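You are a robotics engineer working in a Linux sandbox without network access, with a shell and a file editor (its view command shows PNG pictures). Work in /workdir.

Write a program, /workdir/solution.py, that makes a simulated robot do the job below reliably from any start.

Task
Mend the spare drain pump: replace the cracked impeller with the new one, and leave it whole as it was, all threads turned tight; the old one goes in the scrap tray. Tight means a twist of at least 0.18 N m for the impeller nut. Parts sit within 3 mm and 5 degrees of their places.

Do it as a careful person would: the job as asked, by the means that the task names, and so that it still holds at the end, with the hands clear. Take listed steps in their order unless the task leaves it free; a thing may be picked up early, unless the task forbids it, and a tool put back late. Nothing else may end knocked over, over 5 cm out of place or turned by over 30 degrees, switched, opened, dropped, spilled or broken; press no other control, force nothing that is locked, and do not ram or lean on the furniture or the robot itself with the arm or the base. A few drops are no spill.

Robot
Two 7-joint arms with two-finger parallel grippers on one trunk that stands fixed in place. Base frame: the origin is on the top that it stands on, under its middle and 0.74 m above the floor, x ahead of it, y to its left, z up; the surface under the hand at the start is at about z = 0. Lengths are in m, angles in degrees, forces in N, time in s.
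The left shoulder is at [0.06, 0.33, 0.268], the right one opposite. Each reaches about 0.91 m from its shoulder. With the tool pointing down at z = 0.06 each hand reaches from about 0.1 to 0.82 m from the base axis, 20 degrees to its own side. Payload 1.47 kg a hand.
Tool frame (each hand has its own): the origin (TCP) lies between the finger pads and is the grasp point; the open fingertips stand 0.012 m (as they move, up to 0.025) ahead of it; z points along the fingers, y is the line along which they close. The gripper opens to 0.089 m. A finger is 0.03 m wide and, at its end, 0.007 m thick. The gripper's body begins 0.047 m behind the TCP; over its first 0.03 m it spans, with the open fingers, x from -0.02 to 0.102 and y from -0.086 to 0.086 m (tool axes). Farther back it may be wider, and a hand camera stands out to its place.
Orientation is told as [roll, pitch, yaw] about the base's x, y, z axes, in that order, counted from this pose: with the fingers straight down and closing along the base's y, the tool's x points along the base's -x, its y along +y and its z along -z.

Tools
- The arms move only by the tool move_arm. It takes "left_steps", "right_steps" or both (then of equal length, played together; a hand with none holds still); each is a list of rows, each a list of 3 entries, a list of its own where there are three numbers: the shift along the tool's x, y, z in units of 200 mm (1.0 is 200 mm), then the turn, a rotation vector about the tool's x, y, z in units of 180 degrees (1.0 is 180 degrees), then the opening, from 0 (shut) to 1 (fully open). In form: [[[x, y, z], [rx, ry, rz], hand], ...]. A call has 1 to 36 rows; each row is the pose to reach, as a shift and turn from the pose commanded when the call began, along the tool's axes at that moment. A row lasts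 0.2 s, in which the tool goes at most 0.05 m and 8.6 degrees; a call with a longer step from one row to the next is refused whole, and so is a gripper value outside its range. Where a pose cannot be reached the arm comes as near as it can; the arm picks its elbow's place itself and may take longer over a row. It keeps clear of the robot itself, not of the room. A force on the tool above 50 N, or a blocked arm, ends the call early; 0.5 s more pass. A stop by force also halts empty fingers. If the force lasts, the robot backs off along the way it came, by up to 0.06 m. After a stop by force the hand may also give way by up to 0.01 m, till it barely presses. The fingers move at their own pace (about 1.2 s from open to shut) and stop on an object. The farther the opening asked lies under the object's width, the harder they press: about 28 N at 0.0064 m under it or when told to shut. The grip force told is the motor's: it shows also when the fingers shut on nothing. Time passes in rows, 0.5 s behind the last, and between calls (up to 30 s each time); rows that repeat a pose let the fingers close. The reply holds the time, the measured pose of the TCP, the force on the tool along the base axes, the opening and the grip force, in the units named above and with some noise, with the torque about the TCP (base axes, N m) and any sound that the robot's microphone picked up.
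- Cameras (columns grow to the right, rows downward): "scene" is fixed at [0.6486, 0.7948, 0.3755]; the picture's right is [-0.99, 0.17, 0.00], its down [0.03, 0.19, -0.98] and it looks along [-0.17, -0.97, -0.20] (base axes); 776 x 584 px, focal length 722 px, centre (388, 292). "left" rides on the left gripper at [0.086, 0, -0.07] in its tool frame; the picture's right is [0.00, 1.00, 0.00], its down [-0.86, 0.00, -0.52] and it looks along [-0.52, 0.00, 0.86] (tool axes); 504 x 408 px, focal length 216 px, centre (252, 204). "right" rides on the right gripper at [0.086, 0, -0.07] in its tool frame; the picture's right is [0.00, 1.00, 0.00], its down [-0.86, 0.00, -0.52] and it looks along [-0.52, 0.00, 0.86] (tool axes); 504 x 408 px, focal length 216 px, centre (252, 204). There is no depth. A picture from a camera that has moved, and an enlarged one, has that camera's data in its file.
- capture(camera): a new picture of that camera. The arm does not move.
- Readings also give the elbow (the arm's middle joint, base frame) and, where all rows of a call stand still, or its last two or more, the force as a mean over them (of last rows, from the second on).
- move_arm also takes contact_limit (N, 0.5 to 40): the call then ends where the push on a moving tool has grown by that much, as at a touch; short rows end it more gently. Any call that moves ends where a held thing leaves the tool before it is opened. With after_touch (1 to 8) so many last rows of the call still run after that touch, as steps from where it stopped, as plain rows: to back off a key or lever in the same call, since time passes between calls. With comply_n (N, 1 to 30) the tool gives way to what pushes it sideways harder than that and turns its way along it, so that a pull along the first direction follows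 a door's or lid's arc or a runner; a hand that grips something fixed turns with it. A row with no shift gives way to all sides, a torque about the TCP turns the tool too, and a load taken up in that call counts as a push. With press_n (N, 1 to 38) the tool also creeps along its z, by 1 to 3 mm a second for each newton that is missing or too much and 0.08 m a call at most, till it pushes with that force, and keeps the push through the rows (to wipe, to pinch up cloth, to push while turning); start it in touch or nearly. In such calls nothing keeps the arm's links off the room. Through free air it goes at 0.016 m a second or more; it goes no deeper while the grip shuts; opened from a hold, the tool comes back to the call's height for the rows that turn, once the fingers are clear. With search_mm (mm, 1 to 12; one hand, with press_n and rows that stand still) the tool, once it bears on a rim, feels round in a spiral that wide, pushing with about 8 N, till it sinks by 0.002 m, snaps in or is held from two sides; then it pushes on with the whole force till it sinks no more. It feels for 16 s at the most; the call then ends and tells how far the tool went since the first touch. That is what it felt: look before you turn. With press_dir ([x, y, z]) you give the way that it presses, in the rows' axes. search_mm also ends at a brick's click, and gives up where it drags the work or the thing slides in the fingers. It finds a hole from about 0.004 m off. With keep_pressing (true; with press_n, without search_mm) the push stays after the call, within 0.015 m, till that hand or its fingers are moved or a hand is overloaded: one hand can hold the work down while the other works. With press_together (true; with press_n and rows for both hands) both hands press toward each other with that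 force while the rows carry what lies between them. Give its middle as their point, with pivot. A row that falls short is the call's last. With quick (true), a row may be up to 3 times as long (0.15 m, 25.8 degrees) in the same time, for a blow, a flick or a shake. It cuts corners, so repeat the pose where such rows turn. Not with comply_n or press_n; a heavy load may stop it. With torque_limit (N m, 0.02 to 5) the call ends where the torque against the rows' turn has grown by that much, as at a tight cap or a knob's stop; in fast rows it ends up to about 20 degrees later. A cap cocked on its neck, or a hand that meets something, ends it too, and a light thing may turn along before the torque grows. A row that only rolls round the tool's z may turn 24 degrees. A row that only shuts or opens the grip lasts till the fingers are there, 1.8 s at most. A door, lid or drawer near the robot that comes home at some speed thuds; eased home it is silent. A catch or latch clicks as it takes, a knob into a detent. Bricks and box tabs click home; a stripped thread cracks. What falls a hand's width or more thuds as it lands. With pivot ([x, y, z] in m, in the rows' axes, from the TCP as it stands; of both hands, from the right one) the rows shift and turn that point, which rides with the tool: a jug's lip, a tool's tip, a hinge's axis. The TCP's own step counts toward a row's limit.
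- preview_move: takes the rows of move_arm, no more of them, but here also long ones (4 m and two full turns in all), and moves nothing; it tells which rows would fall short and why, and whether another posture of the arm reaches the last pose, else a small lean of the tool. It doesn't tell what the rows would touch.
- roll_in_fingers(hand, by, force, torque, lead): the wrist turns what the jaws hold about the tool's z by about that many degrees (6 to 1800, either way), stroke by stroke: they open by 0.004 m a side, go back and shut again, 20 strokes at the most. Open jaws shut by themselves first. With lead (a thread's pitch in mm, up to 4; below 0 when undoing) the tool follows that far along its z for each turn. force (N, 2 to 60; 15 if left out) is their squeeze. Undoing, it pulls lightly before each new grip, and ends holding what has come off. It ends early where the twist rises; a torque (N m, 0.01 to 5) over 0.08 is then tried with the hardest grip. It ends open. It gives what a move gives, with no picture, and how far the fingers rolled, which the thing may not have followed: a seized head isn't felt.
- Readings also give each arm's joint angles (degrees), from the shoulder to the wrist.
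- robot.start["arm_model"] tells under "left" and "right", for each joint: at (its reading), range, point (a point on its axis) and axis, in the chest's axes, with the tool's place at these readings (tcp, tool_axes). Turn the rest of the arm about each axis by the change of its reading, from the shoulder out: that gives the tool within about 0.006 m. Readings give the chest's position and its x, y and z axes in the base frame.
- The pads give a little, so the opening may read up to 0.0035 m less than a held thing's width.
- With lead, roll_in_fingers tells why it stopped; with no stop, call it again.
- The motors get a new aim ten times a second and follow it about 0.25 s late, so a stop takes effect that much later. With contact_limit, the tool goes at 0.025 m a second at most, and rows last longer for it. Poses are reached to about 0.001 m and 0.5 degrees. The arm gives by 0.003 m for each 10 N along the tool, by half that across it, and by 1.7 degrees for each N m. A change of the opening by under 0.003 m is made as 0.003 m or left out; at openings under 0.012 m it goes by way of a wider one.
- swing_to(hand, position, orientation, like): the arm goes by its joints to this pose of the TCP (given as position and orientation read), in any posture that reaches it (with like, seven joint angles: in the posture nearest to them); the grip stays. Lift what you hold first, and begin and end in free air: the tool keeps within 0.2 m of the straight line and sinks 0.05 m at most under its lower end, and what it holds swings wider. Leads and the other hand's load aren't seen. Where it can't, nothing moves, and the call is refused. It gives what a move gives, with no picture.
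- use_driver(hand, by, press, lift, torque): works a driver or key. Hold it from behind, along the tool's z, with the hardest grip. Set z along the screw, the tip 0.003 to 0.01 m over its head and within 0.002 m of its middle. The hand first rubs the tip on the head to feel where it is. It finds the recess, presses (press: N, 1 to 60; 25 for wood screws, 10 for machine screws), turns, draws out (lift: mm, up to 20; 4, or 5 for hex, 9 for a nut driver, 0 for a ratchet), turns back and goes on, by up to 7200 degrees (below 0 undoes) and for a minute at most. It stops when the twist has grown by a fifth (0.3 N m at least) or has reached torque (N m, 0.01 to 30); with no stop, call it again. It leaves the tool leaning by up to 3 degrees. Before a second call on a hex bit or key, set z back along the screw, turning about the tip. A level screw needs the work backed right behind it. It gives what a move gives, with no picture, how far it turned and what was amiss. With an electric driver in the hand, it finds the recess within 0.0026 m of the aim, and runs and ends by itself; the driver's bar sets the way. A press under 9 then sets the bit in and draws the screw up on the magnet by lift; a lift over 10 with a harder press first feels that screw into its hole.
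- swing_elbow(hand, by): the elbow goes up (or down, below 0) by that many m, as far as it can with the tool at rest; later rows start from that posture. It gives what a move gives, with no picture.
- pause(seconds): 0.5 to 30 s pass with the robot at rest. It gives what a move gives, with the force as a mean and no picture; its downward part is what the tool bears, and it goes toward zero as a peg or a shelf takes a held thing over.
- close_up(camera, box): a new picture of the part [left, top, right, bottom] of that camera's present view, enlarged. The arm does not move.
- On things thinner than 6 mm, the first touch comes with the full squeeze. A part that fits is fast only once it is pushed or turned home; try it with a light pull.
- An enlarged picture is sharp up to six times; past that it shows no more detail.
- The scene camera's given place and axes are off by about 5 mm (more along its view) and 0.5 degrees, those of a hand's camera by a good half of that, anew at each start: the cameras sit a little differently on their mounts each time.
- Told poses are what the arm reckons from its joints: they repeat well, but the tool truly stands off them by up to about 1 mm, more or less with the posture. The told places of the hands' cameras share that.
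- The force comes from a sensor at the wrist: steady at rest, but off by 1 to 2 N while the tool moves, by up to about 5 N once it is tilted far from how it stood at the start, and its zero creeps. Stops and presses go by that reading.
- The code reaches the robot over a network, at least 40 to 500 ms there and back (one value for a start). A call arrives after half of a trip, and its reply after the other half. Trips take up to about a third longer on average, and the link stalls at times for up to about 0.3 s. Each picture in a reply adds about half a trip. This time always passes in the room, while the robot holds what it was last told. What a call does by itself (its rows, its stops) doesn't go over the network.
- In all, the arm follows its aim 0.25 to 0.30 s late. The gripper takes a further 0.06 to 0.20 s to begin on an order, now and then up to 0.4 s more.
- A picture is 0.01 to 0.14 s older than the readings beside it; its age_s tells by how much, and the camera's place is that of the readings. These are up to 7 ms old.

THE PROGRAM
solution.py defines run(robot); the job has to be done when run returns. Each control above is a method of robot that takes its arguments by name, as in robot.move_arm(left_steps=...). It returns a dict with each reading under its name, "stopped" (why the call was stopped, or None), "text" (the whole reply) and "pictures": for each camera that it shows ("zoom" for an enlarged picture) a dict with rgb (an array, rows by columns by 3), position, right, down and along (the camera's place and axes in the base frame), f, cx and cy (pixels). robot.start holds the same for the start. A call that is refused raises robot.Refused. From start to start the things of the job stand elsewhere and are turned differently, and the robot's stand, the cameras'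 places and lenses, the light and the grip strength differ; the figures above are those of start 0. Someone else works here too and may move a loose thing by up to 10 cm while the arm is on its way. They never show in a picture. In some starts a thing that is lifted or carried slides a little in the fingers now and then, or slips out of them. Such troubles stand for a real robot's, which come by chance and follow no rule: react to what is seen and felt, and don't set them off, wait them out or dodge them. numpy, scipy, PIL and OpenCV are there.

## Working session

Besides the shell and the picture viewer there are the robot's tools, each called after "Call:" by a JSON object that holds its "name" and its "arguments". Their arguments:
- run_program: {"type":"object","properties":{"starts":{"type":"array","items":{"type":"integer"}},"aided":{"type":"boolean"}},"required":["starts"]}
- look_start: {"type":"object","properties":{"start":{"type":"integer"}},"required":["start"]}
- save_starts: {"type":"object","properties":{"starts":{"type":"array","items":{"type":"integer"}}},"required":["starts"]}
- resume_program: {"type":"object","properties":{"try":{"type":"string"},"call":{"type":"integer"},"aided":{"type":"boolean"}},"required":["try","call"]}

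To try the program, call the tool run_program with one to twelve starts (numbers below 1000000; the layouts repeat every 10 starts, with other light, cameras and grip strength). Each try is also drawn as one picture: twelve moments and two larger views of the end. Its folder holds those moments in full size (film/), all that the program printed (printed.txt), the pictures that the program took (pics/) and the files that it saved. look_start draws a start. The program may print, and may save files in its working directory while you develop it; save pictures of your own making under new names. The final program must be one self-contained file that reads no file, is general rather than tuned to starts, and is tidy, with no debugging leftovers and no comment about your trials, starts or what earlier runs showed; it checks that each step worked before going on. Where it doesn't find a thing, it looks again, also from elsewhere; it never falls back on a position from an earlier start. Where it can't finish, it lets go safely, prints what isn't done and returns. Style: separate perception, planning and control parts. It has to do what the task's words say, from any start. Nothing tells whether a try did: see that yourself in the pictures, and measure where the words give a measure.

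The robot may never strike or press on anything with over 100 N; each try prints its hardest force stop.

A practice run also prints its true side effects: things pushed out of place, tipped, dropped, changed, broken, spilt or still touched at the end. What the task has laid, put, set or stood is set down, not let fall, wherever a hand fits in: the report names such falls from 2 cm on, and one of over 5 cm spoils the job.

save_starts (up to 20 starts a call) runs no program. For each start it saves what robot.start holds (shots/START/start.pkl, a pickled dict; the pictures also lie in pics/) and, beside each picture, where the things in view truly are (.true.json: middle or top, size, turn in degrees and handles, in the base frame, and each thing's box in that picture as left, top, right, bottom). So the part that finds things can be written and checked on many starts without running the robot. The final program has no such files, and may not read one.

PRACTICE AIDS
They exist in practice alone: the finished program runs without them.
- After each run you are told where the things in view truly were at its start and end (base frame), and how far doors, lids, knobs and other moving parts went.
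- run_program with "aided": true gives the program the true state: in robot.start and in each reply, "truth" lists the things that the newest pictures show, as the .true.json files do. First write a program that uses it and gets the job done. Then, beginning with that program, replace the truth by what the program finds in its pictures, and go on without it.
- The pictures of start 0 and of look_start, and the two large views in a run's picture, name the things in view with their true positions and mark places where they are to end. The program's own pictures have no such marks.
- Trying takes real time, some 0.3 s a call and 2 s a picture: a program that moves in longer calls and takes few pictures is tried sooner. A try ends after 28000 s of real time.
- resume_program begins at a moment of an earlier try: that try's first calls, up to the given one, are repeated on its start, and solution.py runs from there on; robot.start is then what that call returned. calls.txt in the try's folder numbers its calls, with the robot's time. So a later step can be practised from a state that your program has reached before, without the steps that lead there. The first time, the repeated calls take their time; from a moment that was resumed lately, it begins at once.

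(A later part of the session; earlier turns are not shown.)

```bash
cd /workdir && cat src/e_job.py
```

```text
# ======================================================================================
# Control: the job
# ======================================================================================

OTHER_LOOKOUTS = np.array([[0.30, 0.26, 0.45, 0.0, 0.0], [0.42, 0.14, 0.45, 0.0, 0.0]])
STROKE = 240.0
STUD_TOP = 0.159
THREAD_LENGTH = 0.0065
TRIES = 5


class Job:
    def __init__(self, robot):
        self.robot = robot
        self.arms = {side: Arm(robot, side) for side in SHOULDERS}
        self.bench = Bench()
        self.eyes = Eyes(self.bench)
        self.arm = self.planner = self.hold = None
        self.seats = {}

    # ---- looking

    def look(self, place=None, radius=None, arm=None):
        arm = arm or self.arm
        return self.eyes.view(arm.picture(place, radius), arm.side, arm.frame(), arm.width)

    def look_at(self, part, place):
        return self.look(place[:3] + UP * part.height / 2, 1.15 * part.radius + 0.016)

    def look_round(self, arm):
        views = [self.look(arm=arm)]
        angle = -np.copysign(90.0, arm.read("joint angles")[6])
        for _ in range(3):
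            try:
                arm.roll_wrist(angle)
            except self.robot.Refused:
                break
            views.append(self.look(arm=arm))
        return views

    def survey(self):
        """Find the things, from other places too if need be; choose the arm nearer to the pump and park the other."""
        views = []
        for lookout in (None, *OTHER_LOOKOUTS):
            for side, arm in self.arms.items():
                if lookout is not None:
                    arm.go(for_side(lookout, side))
                views += self.look_round(arm)
            if self.eyes.survey(views):
                break
        else:
            raise Trouble("the pump, the tray or the new impeller is nowhere to be seen")
        self.bench.places.update({part: self.seat(part) for part in (STRAINER, PLATE, NUT, OLD_IMPELLER)})
        side = min(SHOULDERS, key=lambda side: np.linalg.norm(SHOULDERS[side] - self.bench.pump[:2]))
        self.arms[OTHER[side]].swing(for_side(PARKED, OTHER[side]), PARKED_JOINTS)
        self.arm, self.planner = self.arms[side], Planner(self.bench, side)

    def sight_pump(self, part):
        """Look at the uppermost part from all sides: that gives the pump's axis and the camera's true place."""
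        place, views = self.seat(part), []
        easy = self.planner.easy_yaw(place)
        for offset, height in ((135, 0.11), (45, 0.07), (-45, 0.11), (-135, 0.07)):
            self.travel([self.planner.grasp(part, place, easy + offset * HANDEDNESS[self.arm.side])], height, FULL_OPENING)
            views.append(self.look(place[:3] + UP * 0.02, 0.095))
        self.eyes.sight_pump(part, views)

    def search(self, part):
        """Look for a part: from where the hand is, from above its last place, then all over the bench."""
        last = self.bench.places.pop(part, None)
        for pose in [None, *self.planner.lookouts(last)]:
            if pose is not None:
                try:
                    self.travel([pose], 0.0, FULL_OPENING)
                except Trouble:
                    continue
            place = self.eyes.locate(part, self.look(), last)
            if place is not None:
                self.bench.places[part] = place
                return
        raise Trouble(f"the {part.name} is nowhere to be seen")

    # ---- handling

    def travel(self, poses, above=HOVER, opening=None):
        """Go by a clear way to just above the first of the poses that the arm can get to; gives that pose."""
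        for pose in poses[:12]:
            ways = self.planner.routes(self.arm.pose, backed(pose, above), opening or self.arm.width, self.hold)
            way = next((way for way in islice(ways, 3) if self.arm.can_reach([*way, pose])), None)
            if way:
                break
        else:
            self.arm.raise_elbow()
            raise Trouble("no fitting pose is in reach")
        done = self.arm.go(way[0], *([opening] if opening and opening != self.arm.opening else []), *way[1:])
        self.check_grip()
        self.arm.raise_elbow()
        if not done:
            raise Trouble("the hand did not get through")
        return pose

    def check_grip(self):
        if self.hold and self.arm.width < self.hold.part.width - 0.005:
            part, place = self.hold.part, self.hold.place_at(self.arm.pose)
            self.hold = None
            self.bench.places[part] = place * [1, 1, 0, 1]
            self.arm.go(FULL_OPENING, moved(self.arm.pose, z=0.04))
            raise Lost(f"the {part.name} slipped from the fingers")

    def approach(self, part):
        """Hover over a part and see exactly where it lies; gives the pose that takes it."""
        for _ in range(TRIES):
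            if part not in self.bench.places:
                self.search(part)
            place = self.bench.places[part]
            pose = self.travel(self.planner.grasps(part, place), opening=FULL_OPENING)
            seen = self.eyes.measure(part, self.look_at(part, place), place)
            if seen is None:
                self.search(part)
                continue
            self.bench.places[part] = seen
            if self.is_seated(part):
                seen[:3] = self.seat(part)[:3]
            if np.linalg.norm(seen[:3] - place[:3]) < 0.01:
                return self.planner.grasp(part, seen, *pose[3:])
        raise Trouble(f"the {part.name} can't be made out")

    def grip(self, part):
        pose = self.approach(part)
        clear = self.arm.go(backed(pose, 0.04), part.width + 0.022, backed(pose, 0.024)) \
            and self.arm.go(pose, step=SLOW, contact_limit=5)
        if clear:
            self.arm.go(0.0)
        if not clear or abs(self.arm.width - part.width) > 0.003:
            self.arm.go(part.width + 0.022, backed(self.arm.pose, HOVER))
            raise Trouble(f"the fingers missed the {part.name}")
        self.hold = Hold.of(part, self.bench.places.pop(part), pose)

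    def lift(self, height=0.04):
        if self.arm.go(moved(self.arm.pose, z=0.016), step=SLOW):
            self.arm.go(backed(self.arm.pose, height - 0.016))
        self.check_grip()

    def inspect(self):
        """See how the part sits in the fingers by now."""
        place = self.hold.place_at(self.arm.pose)
        hold = self.eyes.in_hand(self.hold, self.look_at(self.hold.part, place))
        if hold is not None:
            self.hold = hold
        return hold is not None

    def lower(self, goal, step=SLOW, beyond=0.004):
        """Go down to a pose and a little beyond, till something is felt; gives the height that is left."""
        self.arm.go(moved(goal, z=-beyond), step=step, contact_limit=4)
        self.check_grip()
        return self.arm.pose[2] - goal[2]

    def release(self, place):
        part, self.hold = self.hold.part, None
        self.bench.places[part] = place
        self.arm.go(part.width + 0.022, backed(self.arm.pose, HOVER))

    def set_down(self, poses):
        """Stand the held part down by the first of the poses that is in reach and where it comes to rest."""
        for _ in range(3):
            goal = self.travel(poses)
            place = self.hold.place_at(goal)
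            if self.inspect():
                goal = self.hold.pose_at(place, goal[3])
            self.arm.go(backed(goal, 0.018))
            if abs(self.lower(goal, beyond=0.01)) < 0.007:
                return self.release(np.append(self.hold.place_at(self.arm.pose)[:2], place[2:]))
            self.lift(HOVER)
            poses = [other for other in poses if np.linalg.norm(other[:2] - goal[:2]) > 0.02]
        raise Trouble(f"there is no place for the {self.hold.part.name}")

    def set_aside(self):
        self.set_down(self.planner.spots(self.hold))

    def seat(self, part):
        return np.array([*self.bench.pump[:2], part.seat, self.seats.get(part, self.bench.pump[3])])

    def is_seated(self, part):
        place = self.bench.places.get(part)
        return place is not None and np.linalg.norm(place[:3] - self.seat(part)[:3]) < 0.004

    def take_out(self, part):
        """Have a part in the hand, off the pump."""
        if self.hold:
            return
        seated = self.is_seated(part)
        self.grip(part)
        if seated:
            self.seats[part] = self.hold.place_at(self.arm.pose)[3]
            if part is NUT:
                self.undo_nut()
        self.lift()
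        self.inspect()

    def seating_poses(self, part, height):
        """Poses that hold the part over its seat, turned so that it fits."""
        if part is NUT:
            return [self.hold.pose_at(self.seat(part)[:3] + UP * height, self.planner.easy_yaw(self.bench.pump))]
        pose = self.planner.eased(self.hold.pose_for(self.seat(part) + [0, 0, height, 0]), part.period)
        other = np.copysign(part.period, self.planner.easy_yaw(pose) - pose[3])
        return [pose, self.hold.pose_for(self.hold.place_at(pose) + [0, 0, 0, other])]

    def bring(self, part):
        """Have a part level in the hand, just over the pump; gives the pose that seats it."""
        height = max(STUD_TOP, 0.168 * (part is STRAINER)) + 0.008 - part.seat
        for _ in range(TRIES):
            if not self.hold:
                self.grip(part)
                self.lift()
                self.inspect()
            if self.hold.is_square():
                pose = self.travel(self.seating_poses(part, height), 0.025)
                if self.inspect() and self.hold.is_square():
                    pose = min(self.seating_poses(part, height), key=lambda other: abs(other[3] - pose[3]))
                    self.arm.go(pose)
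                    return moved(pose, z=-height)
            self.set_aside()
        raise Trouble(f"the {part.name} won't sit square in the fingers")

    def ease_in(self, goal, slack=0.0015):
        """Lower a part to its seat, turning it to and fro or feeling round where it catches."""
        for swing in (5, 0, 10, 0, None):
            if self.lower(goal, CREEP) < slack:
                return
            here = self.arm.pose
            place = self.hold.place_at(here)
            if swing:
                turns = [self.hold.pose_for(place + [0, 0, 0, k * swing]) for k in (0, 1, -1, 0)]
                self.arm.go(*turns, angle=1.0, press_n=6, torque_limit=0.15)
            elif swing == 0:
                self.arm.go(here, press_n=8, search_mm=4)
            goal = moved(self.arm.pose, z=goal[2] - self.arm.pose[2])
        self.lift()
        raise Trouble(f"the {self.hold.part.name} does not go in")

    # ---- the nut

    def regrip(self, pose):
        self.arm.go(NUT.width + 0.009, moved(pose, yaw=self.arm.pose[3] - pose[3]), pose, 0.0)
        self.check_grip()

    def undo_nut(self):
        pose, easy = self.arm.pose, self.planner.easy_yaw(self.bench.pump)
        for _ in range(18):
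            slack, angle = self.arm.force[2], easy + STROKE / 2 - pose[3]
            self.arm.go(moved(pose, z=0.0027), moved(pose, z=0.0027, yaw=angle))
            if slack - self.arm.force[2] < 2.5 and self.arm.go(moved(self.arm.pose, z=0.006), step=CREEP, contact_limit=5):
                return
            pose = moved(pose, z=THREAD_PITCH * angle / 360, yaw=angle - STROKE)
            self.regrip(pose)
        self.release(self.seat(NUT))
        raise Trouble("the nut does not come off")

    def run_down_nut(self):
        """Turn the nut down the stud, stroke by stroke, till it bears."""
        start = self.planner.grasp(NUT, self.seat(NUT), self.planner.easy_yaw(self.bench.pump) + STROKE / 2)
        self.arm.go(moved(self.arm.pose, yaw=-STROKE / 2), press_n=4, torque_limit=0.1)
        for _ in range(16):
            height = self.hold.place_at(self.arm.measured())[2] - NUT.seat
            self.regrip(moved(start, z=height))
            self.hold = Hold.of(NUT, self.seat(NUT), start)
            if not self.arm.go(moved(self.arm.pose, yaw=-STROKE), press_n=4, torque_limit=0.1):
                self.check_grip()
                return
        raise Trouble("the nut does not take the thread")

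    def tighten_nut(self):
        for _ in range(20):
            self.arm.go(moved(self.arm.pose, yaw=-3), angle=1.0)
            if self.arm.twist > TIGHT:
                return
        raise Trouble("the nut does not get tight")

    # ---- the steps

    def sight_strainer(self):
        self.sight_pump(STRAINER)

    def strainer_off(self):
        self.take_out(STRAINER)
        self.set_aside()

    def sight_plate(self):
        self.sight_pump(PLATE)

    def plate_off(self):
        self.take_out(PLATE)
        self.set_aside()

    def nut_off(self):
        self.take_out(NUT)
        self.set_aside()

    def scrap_impeller(self):
        self.take_out(OLD_IMPELLER)
        self.seats[NEW_IMPELLER] = self.seats[OLD_IMPELLER]
        self.travel(self.planner.tray_spots(self.hold), 0.20)
        self.eyes.find_tray(self.look())
        self.set_down(self.planner.tray_spots(self.hold))

    def fit(self, part):
        self.ease_in(self.bring(part))
        self.release(self.seat(part))
        self.eyes.measure(part, self.look_at(part, self.seat(part)), self.seat(part))

    def fit_impeller(self):
        self.fit(NEW_IMPELLER)

    def fit_nut(self):
        goal = self.bring(NUT)
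        self.ease_in(moved(goal, z=THREAD_LENGTH))
        self.run_down_nut()
        self.tighten_nut()
        self.release(self.seat(NUT))
        self.eyes.measure(NUT, self.look_at(NUT, self.seat(NUT)), self.seat(NUT))

    def fit_plate(self):
        self.fit(PLATE)

    def fit_strainer(self):
        goal = self.bring(STRAINER)
        self.lower(goal, CREEP)
        for push in (10, 20, 30, 38):
            self.arm.go(self.arm.pose, *[0.0] * 5, press_n=push)
            self.eyes.measure(STRAINER, self.look_at(STRAINER, self.seat(STRAINER)), self.seat(STRAINER))
        self.arm.go(moved(self.arm.pose, z=0.002), step=CREEP)
        self.release(self.seat(STRAINER))
        self.eyes.measure(STRAINER, self.look_at(STRAINER, self.seat(STRAINER)), self.seat(STRAINER))

    def withdraw(self):
        """Put down whatever is still held, and take the hand up out of the way."""
        if self.hold:
            self.set_aside()
        if self.arm:
            self.arm.go(moved(self.arm.pose, z=max(CEILING - self.arm.pose[2], 0)), FULL_OPENING)

    def steps(self):
        return [("find the things", self.survey),
                ("find the pump's axis", self.sight_strainer),
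                ("take off the strainer", self.strainer_off),
                ("find the plate's tab", self.sight_plate),
                ("take off the inlet plate", self.plate_off),
                ("take off the nut", self.nut_off),
                ("put the cracked impeller in the scrap tray", self.scrap_impeller),
                ("fit the new impeller", self.fit_impeller),
                ("tighten the nut", self.fit_nut),
                ("put back the inlet plate", self.fit_plate),
                ("put back the strainer", self.fit_strainer)]

    def attempt(self, step):
        """Try a step till it works; false if it won't."""
        for _ in range(TRIES):
            try:
                step()
                return True
            except (Trouble, self.robot.Refused) as trouble:
                print(f"Trouble: {trouble}.")
        return False


def run(robot):
    job = Job(robot)
    steps = job.steps()
    while steps and job.attempt(steps[0][1]):
        steps.pop(0)
    job.attempt(job.withdraw)
    print("Not done: " + "; ".join(name for name, _ in steps) + "." if steps else "The pump is mended.")
```

```bash
cd /workdir && cat lg.py; ls runs | tail -30; grep -n "===" runs/019_start7/printed.txt; awk '/=== fit_impeller/,0' runs/019_start7/printed.txt | cut -c1-260 | grep -v "^      " | sed -e 's/ q [-0-9 ]* ez [0-9.]*//' | head -120
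```

```text
import sys,re
# lg.py run first last [width] : compact log between call numbers
d,a,b=sys.argv[1],int(sys.argv[2]),int(sys.argv[3]); w=int(sys.argv[4]) if len(sys.argv)>4 else 170
n=0
for l in open(f'/workdir/runs/{d}/printed.txt'):
    m=re.match(r'\s*(\d+) ',l)
    if m: n=int(m.group(1))
    if a<=n<=b:
        l=l.rstrip().replace('the force on the tool changed by as much as was asked; the commanded pose now l','TOUCH').replace('the torque grew by the amount asked','TORQUE').replace(' (left hand)','').replace(' (right hand)','').replace('stopped in row','stop')
        l=re.sub(r'<\S+','',l,count=1).replace('hand would fall short','short').replace('the arm would meet','meets').replace('no clear posture reaches the last pose from here','none')
        print(l[:w])
004_start3
005_start15
006_start5
007_start5
008_start5
009_start5
010_start5
011_start5
012_start13
012_start3
013_start13
013_start3
014_start5
015_start5
016_start5
017_start0
017_start3
017_start5
017_start8
018_start3
019_start0
019_start1
019_start2
019_start3
019_start4
019_start5
019_start6
019_start7
019_start8
019_start9
1:=== survey call 0 t 0
13:=== sight_strainer call 15 t 23.6
21:=== strainer_off call 29 t 37.2
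38:=== sight_plate call 45 t 61.0
47:=== plate_off call 60 t 77.3
63:=== nut_off call 75 t 101.8
100:=== scrap_impeller call 111 t 206.5
118:=== fit_impeller call 129 t 231.2
137:=== fit_nut call 147 t 267.4
177:=== fit_plate call 186 t 385.9
194:=== fit_strainer call 202 t 413.1
220:=== withdraw call 227 t 450.7
=== fit_impeller call 129 t 231.2
131 240.4 l travel<approach<grip 36 p 0.0702 -0.1956 0.229 o 0.3 0.0 -68.7 F -0.1 0.2 -0.3 Tz 0.01 w 0.0885 | 
132 242.1 l travel<approach<grip 4 p 0.071 -0.1948 0.101 o 0.0 0.3 -68.6 F 0.1 0.0 -0.1 Tz 0.0 w 0.0885 | 
134 244.3 l grip<bring<fit 3 p 0.0707 -0.1956 0.065 o 0.0 0.1 -69.2 F 0.0 0.0 -0.1 Tz 0.0 w 0.0484 | 
135 246.4 l grip<bring<fit 7 contact=5 p 0.0711 -0.195 0.0406 o 0.0 0.1 -68.7 F -0.2 0.2 -0.1 Tz 0.0 w 0.0484 | 
136 247.9 l grip<bring<fit 1 p 0.0712 -0.1949 0.0407 o 0.0 0.1 -68.7 F -0.1 0.1 -0.1 Tz 0.0 w 0.026 | 
137 249.6 l lift<bring<fit 4 p 0.0709 -0.1955 0.0569 o 0.0 0.1 -68.6 F -0.3 0.1 -0.4 Tz 0.0 w 0.026 | 
138 250.6 l lift<bring<fit 1 p 0.0706 -0.1943 0.0811 o 0.0 0.1 -68.7 F 0.0 0.2 -0.6 Tz 0.0 w 0.026 | 
141 256.2 l travel<bring<fit 22 p 0.131 0.0798 0.2316 o -0.1 0.2 33.2 F -0.2 0.3 -0.2 Tz 0.0 w 0.026 | 
142 257.3 l raise_elbow<travel<bring 0 p 0.1311 0.0793 0.2319 o -0.1 0.1 33.1 F -0.2 0.1 -0.6 Tz 0.0 w 0.026 |  left hand out of reach, approached as far as the arm can: row 1
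144 258.5 l bring<fit<fit_impeller 1 p 0.1302 0.0802 0.2075 o -0.2 0.1 33.8 F -0.1 0.0 -0.7 Tz 0.0 w 0.026 | 
145 265.5 l lower<ease_in<fit 31 contact=4 p 0.1304 0.0797 0.1658 o -0.2 0.1 34.3 F 0.1 0.6 0.6 Tz 0.0 w 0.026 | stopped in row 31 (left hand): the force on the tool changed by as much as was asked; the commanded pose now l
146 267.4 l release<fit<fit_impeller 3 p 0.1292 0.0798 0.226 o -0.1 0.1 33.8 F -0.1 -0.1 -0.3 Tz 0.0 w 0.0479 | 
=== fit_nut call 147 t 267.4
149 275.5 l travel<approach<grip 30 p 0.4899 0.1948 0.0883 o -0.3 -0.1 162.4 F -0.3 0.0 -0.2 Tz 0.01 w 0.0888 | 
151 277.9 l grip<bring<fit_nut 3 p 0.4911 0.1951 0.0529 o -0.1 -0.2 162.4 F 0.0 0.1 -0.4 Tz 0.0 w 0.0484 | 
152 279.9 l grip<bring<fit_nut 6 contact=5 p 0.4906 0.1953 0.0282 o -0.1 -0.2 162.4 F -0.3 0.2 -0.2 Tz 0.01 w 0.0484 | 
153 281.6 l grip<bring<fit_nut 1 p 0.491 0.1947 0.0282 o -0.1 -0.1 162.6 F -0.3 0.2 -0.1 Tz 0.0 w 0.0252 | 
154 283.3 l lift<bring<fit_nut 5 p 0.4913 0.1947 0.0445 o -0.1 -0.1 162.6 F -0.1 0.2 -0.4 Tz 0.0 w 0.0252 | 
155 284.4 l lift<bring<fit_nut 1 p 0.4908 0.1948 0.0682 o 0.1 0.3 162.6 F 0.1 0.2 -0.6 Tz 0.0 w 0.0252 | 
158 289.0 l travel<bring<fit_nut 17 p 0.1296 0.0801 0.2203 o 0.1 0.1 105.7 F -0.1 0.4 -0.6 Tz 0.0 w 0.0252 | 
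159 290.3 l raise_elbow<travel<bring 0 p 0.1297 0.0798 0.2202 o 0.0 0.2 105.8 F 0.1 0.2 -0.6 Tz 0.0 w 0.0252 |  left hand out of reach, approached as far as the arm can: row 1
161 291.5 l bring<fit_nut<_attempt 1 p 0.1308 0.0798 0.1988 o 0.0 0.2 105.8 F 0.0 0.3 -0.6 Tz 0.0 w 0.0252 | 
162 294.2 l lower<ease_in<fit_nut 11 contact=4 p 0.1303 0.0794 0.1869 o 0.1 0.2 105.8 F -0.4 0.2 0.2 Tz 0.01 w 0.0252 | stopped in row 10 (left hand): the force on the tool changed by as much as was asked; the commanded pose n
163 296.7 l run_down_nut<fit_nut<_attempt 7 press_n=4 torque_=0.1 p 0.1297 0.08 0.1865 o 0.2 0.0 -14.3 F -5.6 3.8 5.4 Tz 0.03 w 0.0252 | 
164 302.1 l regrip<run_down_nut<fit_nut 14 p 0.1306 0.0803 0.1828 o -0.2 0.2 -134.4 F -0.6 0.1 0.4 Tz 0.02 w 0.0252 | 
165 305.4 l run_down_nut<fit_nut<_attempt 12 press_n=4 torque_=0.1 p 0.1297 0.0801 0.1824 o 0.0 -0.1 -14.7 F -0.6 1.7 3.4 Tz 0.03 w 0.0252 | 
166 310.4 l regrip<run_down_nut<fit_nut 14 p 0.1306 0.0808 0.1822 o 0.1 0.1 -134.2 F -0.1 0.1 0.0 Tz 0.03 w 0.0252 | 
167 313.8 l run_down_nut<fit_nut<_attempt 12 press_n=4 torque_=0.1 p 0.1292 0.0802 0.1814 o 0.0 0.1 -14.7 F -5.4 1.7 3.6 Tz 0.03 w 0.0252 | 
168 319.1 l regrip<run_down_nut<fit_nut 14 p 0.1298 0.0801 0.1814 o -0.1 0.1 -133.8 F -1.6 0.9 -0.2 Tz 0.01 w 0.0252 | 
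169 323.8 l run_down_nut<fit_nut<_attempt 12 press_n=4 torque_=0.1 p 0.1301 0.0798 0.1808 o -0.1 -0.2 -14.2 F -0.6 1.7 2.8 Tz 0.03 w 0.0252 | 
170 328.7 l regrip<run_down_nut<fit_nut 14 p 0.1304 0.0803 0.1802 o -0.2 -0.1 -134.2 F -0.4 -0.3 -0.2 Tz 0.02 w 0.0252 | 
171 332.1 l run_down_nut<fit_nut<_attempt 12 press_n=4 torque_=0.1 p 0.1296 0.0802 0.1796 o 0.0 0.0 -14.4 F -0.4 1.5 2.7 Tz 0.03 w 0.0252 | 
172 337.0 l regrip<run_down_nut<fit_nut 14 p 0.1304 0.0803 0.1792 o -0.2 0.0 -134.1 F -1.8 2.1 -0.6 Tz 0.02 w 0.0252 | 
173 340.4 l run_down_nut<fit_nut<_attempt 12 press_n=4 torque_=0.1 p 0.1299 0.0801 0.1785 o 0.0 0.0 -14.2 F -3.7 1.9 3.7 Tz 0.03 w 0.0252 | 
174 345.7 l regrip<run_down_nut<fit_nut 14 p 0.1303 0.0805 0.1775 o 0.1 0.0 -134.3 F 1.9 -1.2 -0.4 Tz 0.01 w 0.0252 | 
175 349.1 l run_down_nut<fit_nut<_attempt 12 press_n=4 torque_=0.1 p 0.1298 0.08 0.1767 o 0.1 -0.1 -14.7 F 0.2 2.4 2.9 Tz 0.04 w 0.0252 | 
176 353.9 l regrip<run_down_nut<fit_nut 14 p 0.1306 0.0804 0.1766 o -0.1 -0.1 -134.2 F 1.1 -0.5 0.0 Tz 0.02 w 0.0252 | 
177 357.4 l run_down_nut<fit_nut<_attempt 12 press_n=4 torque_=0.1 p 0.1298 0.0801 0.1754 o 0.1 0.1 -14.2 F -0.1 2.5 4.8 Tz 0.03 w 0.0252 | 
178 362.8 l regrip<run_down_nut<fit_nut 14 p 0.1302 0.0804 0.1751 o -0.2 0.2 -134.3 F 2.0 -2.1 0.0 Tz 0.03 w 0.0252 | 
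179 366.6 l run_down_nut<fit_nut<_attempt 12 press_n=4 torque_=0.1 p 0.1299 0.0802 0.1743 o -0.2 0.1 -14.2 F -2.3 0.0 4.2 Tz 0.03 w 0.0252 | 
180 371.7 l regrip<run_down_nut<fit_nut 14 p 0.1301 0.08 0.1734 o 0.0 0.3 -134.4 F 1.8 -0.6 0.2 Tz 0.02 w 0.0252 | 
181 375.1 l run_down_nut<fit_nut<_attempt 12 press_n=4 torque_=0.1 p 0.1301 0.0799 0.1735 o 0.0 0.0 -14.1 F 0.0 2.4 5.7 Tz 0.25 w 0.0252 | 
182 380.9 l regrip<run_down_nut<fit_nut 14 p 0.1306 0.0808 0.1736 o 0.2 0.1 -135.0 F 2.1 -2.0 1.6 Tz -0.06 w 0.0252 | 
183 382.0 l run_down_nut<fit_nut<_attempt 12 press_n=4 torque_=0.1 p 0.1306 0.0808 0.1737 o 0.3 0.0 -136.3 F -1.5 0.4 1.0 Tz -0.17 w 0.0252 | stopped in row 3 (left hand): the torque grew by the amount asked; the commanded pose
184 383.6 l tighten_nut<fit_nut<_attempt 4 p 0.1303 0.0804 0.1737 o 0.2 0.0 -138.4 F 2.3 1.3 -0.1 Tz 0.36 w 0.0252 | 
185 385.9 l release<fit_nut<_attempt 3 p 0.1298 0.0797 0.2338 o 0.3 0.0 -139.1 F -0.3 0.1 -0.5 Tz 0.0 w 0.0479 | 
=== fit_plate call 186 t 385.9
188 391.2 l travel<approach<grip 17 p 0.4137 0.3321 0.0934 o -0.3 -0.1 -179.6 F -0.3 0.3 -0.1 Tz 0.0 w 0.0888 | 
190 393.7 l grip<bring<fit 3 p 0.4156 0.3306 0.0562 o -0.2 -0.1 180.0 F -0.3 0.3 -0.1 Tz 0.0 w 0.0655 | 
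191 395.6 l grip<bring<fit 6 contact=5 p 0.4155 0.3302 0.0321 o -0.2 -0.1 180.0 F -0.2 0.0 0.0 Tz 0.01 w 0.0655 | 
192 397.7 l grip<bring<fit 1 p 0.4152 0.3302 0.032 o 0.1 0.2 180.0 F -0.5 0.2 0.2 Tz -0.01 w 0.0437 | 
193 399.2 l lift<bring<fit 4 p 0.4157 0.3307 0.0481 o 0.1 0.1 180.0 F -0.2 0.3 -0.9 Tz 0.0 w 0.0437 | 
194 400.2 l lift<bring<fit 1 p 0.4153 0.3304 0.0725 o 0.0 -0.1 180.0 F -0.3 0.2 -1.3 Tz 0.0 w 0.0437 | 
197 405.5 l travel<bring<fit 20 p 0.1301 0.0808 0.224 o 0.0 -0.1 66.0 F -0.2 0.1 -0.9 Tz 0.01 w 0.0437 | 
199 406.7 l bring<fit<fit_plate 1 p 0.1315 0.0811 0.2 o -0.1 0.0 69.2 F 0.0 0.3 -0.7 Tz 0.0 w 0.0437 | 
200 411.4 l lower<ease_in<fit 20 contact=4 p 0.1307 0.0806 0.1742 o 0.0 0.1 69.1 F -0.3 0.7 0.0 Tz -0.02 w 0.0437 | stopped in row 20 (left hand): the force on the tool changed by as much as was asked; the commanded pose now l
201 413.1 l release<fit<fit_plate 3 p 0.1306 0.0817 0.234 o 0.0 0.1 69.2 F 0.0 0.2 -0.2 Tz 0.0 w 0.0655 | 
=== fit_strainer call 202 t 413.1
204 418.4 l travel<approach<grip 18 p 0.3403 0.1798 0.1188 o 0.1 -0.3 151.7 F -0.2 0.2 -0.3 Tz 0.01 w 0.0888 | 
206 420.8 l grip<bring<fit_strainer 3 p 0.3416 0.1795 0.0825 o 0.0 -0.1 151.6 F -0.4 0.2 -0.3 Tz 0.01 w 0.0627 | 
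207 422.8 l grip<bring<fit_strainer 6 contact=5 p 0.3413 0.1802 0.0577 o 0.0 -0.1 151.6 F -0.3 0.2 -0.1 Tz 0.0 w 0.0627 | 
208 424.9 l grip<bring<fit_strainer 1 p 0.3414 0.18 0.0581 o 0.0 0.0 151.6 F -0.9 0.1 0.1 Tz 0.04 w 0.0389 | 
209 426.4 l lift<bring<fit_strainer 4 p 0.341 0.18 0.0736 o 0.0 -0.1 151.6 F -0.3 0.5 -1.3 Tz 0.0 w 0.0389 | 
210 427.3 l lift<bring<fit_strainer 1 p 0.3404 0.1801 0.0984 o 0.1 0.3 152.1 F -0.1 0.1 -1.6 Tz 0.0 w 0.0389 | 
213 430.9 l travel<bring<fit_strainer 12 p 0.1298 0.0786 0.2589 o 0.1 -0.1 102.2 F -0.1 0.2 -1.4 Tz 0.0 w 0.0384 | 
215 432.1 l bring<fit_strainer<_attempt 1 p 0.1297 0.0794 0.2374 o -0.1 -0.1 102.1 F -0.1 0.2 -1.1 Tz 0.0 w 0.0384 | 
216 437.6 l lower<fit_strainer<_attempt 25 contact=4 p 0.1302 0.0791 0.2063 o 0.0 -0.1 102.2 F 0.0 0.6 0.1 Tz 0.0 w 0.0384 | stopped in row 24 (left hand): the force on the tool changed by as much as was asked; the commanded p
217 439.7 l fit_strainer<_attempt<_run_code 7 press_n=10 p 0.1302 0.079 0.2062 o -0.1 -0.1 102.2 F 1.0 2.5 7.8 Tz 0.0 w 0.0384 | 
219 442.1 l fit_strainer<_attempt<_run_code 7 press_n=20 p 0.1301 0.0789 0.2061 o -0.1 0.3 102.2 F 1.6 7.0 19.6 Tz 0.0 w 0.0384 | 
221 444.5 l fit_strainer<_attempt<_run_code 7 press_n=30 p 0.13 0.0794 0.205 o -0.1 0.3 102.1 F 0.3 12.4 28.4 Tz -0.01 w 0.0384 |  heard: snap
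223 446.9 l fit_strainer<_attempt<_run_code 7 press_n=38 p 0.1301 0.0786 0.2027 o -0.4 0.2 102.1 F 1.5 12.5 35.1 Tz -0.04 w 0.0384 | 
225 448.3 l fit_strainer<_attempt<_run_code 2 p 0.1302 0.0786 0.2026 o -0.1 0.3 102.1 F 1.5 7.6 30.0 Tz -0.23 w 0.0389 | 
226 450.7 l release<fit_strainer<_attempt 3 p 0.1289 0.0819 0.2469 o 0.4 -0.5 102.7 F -0.3 0.1 -0.5 Tz 0.0 w 0.0616 | 
=== withdraw call 227 t 450.7
228 453.3 l withdraw<_attempt<_run_code 5 p 0.1303 0.0786 0.395 o 0.4 -0.2 102.2 F -0.2 0.2 -0.3 Tz 0.0 w 0.0888 | 
The pump is mended.
```

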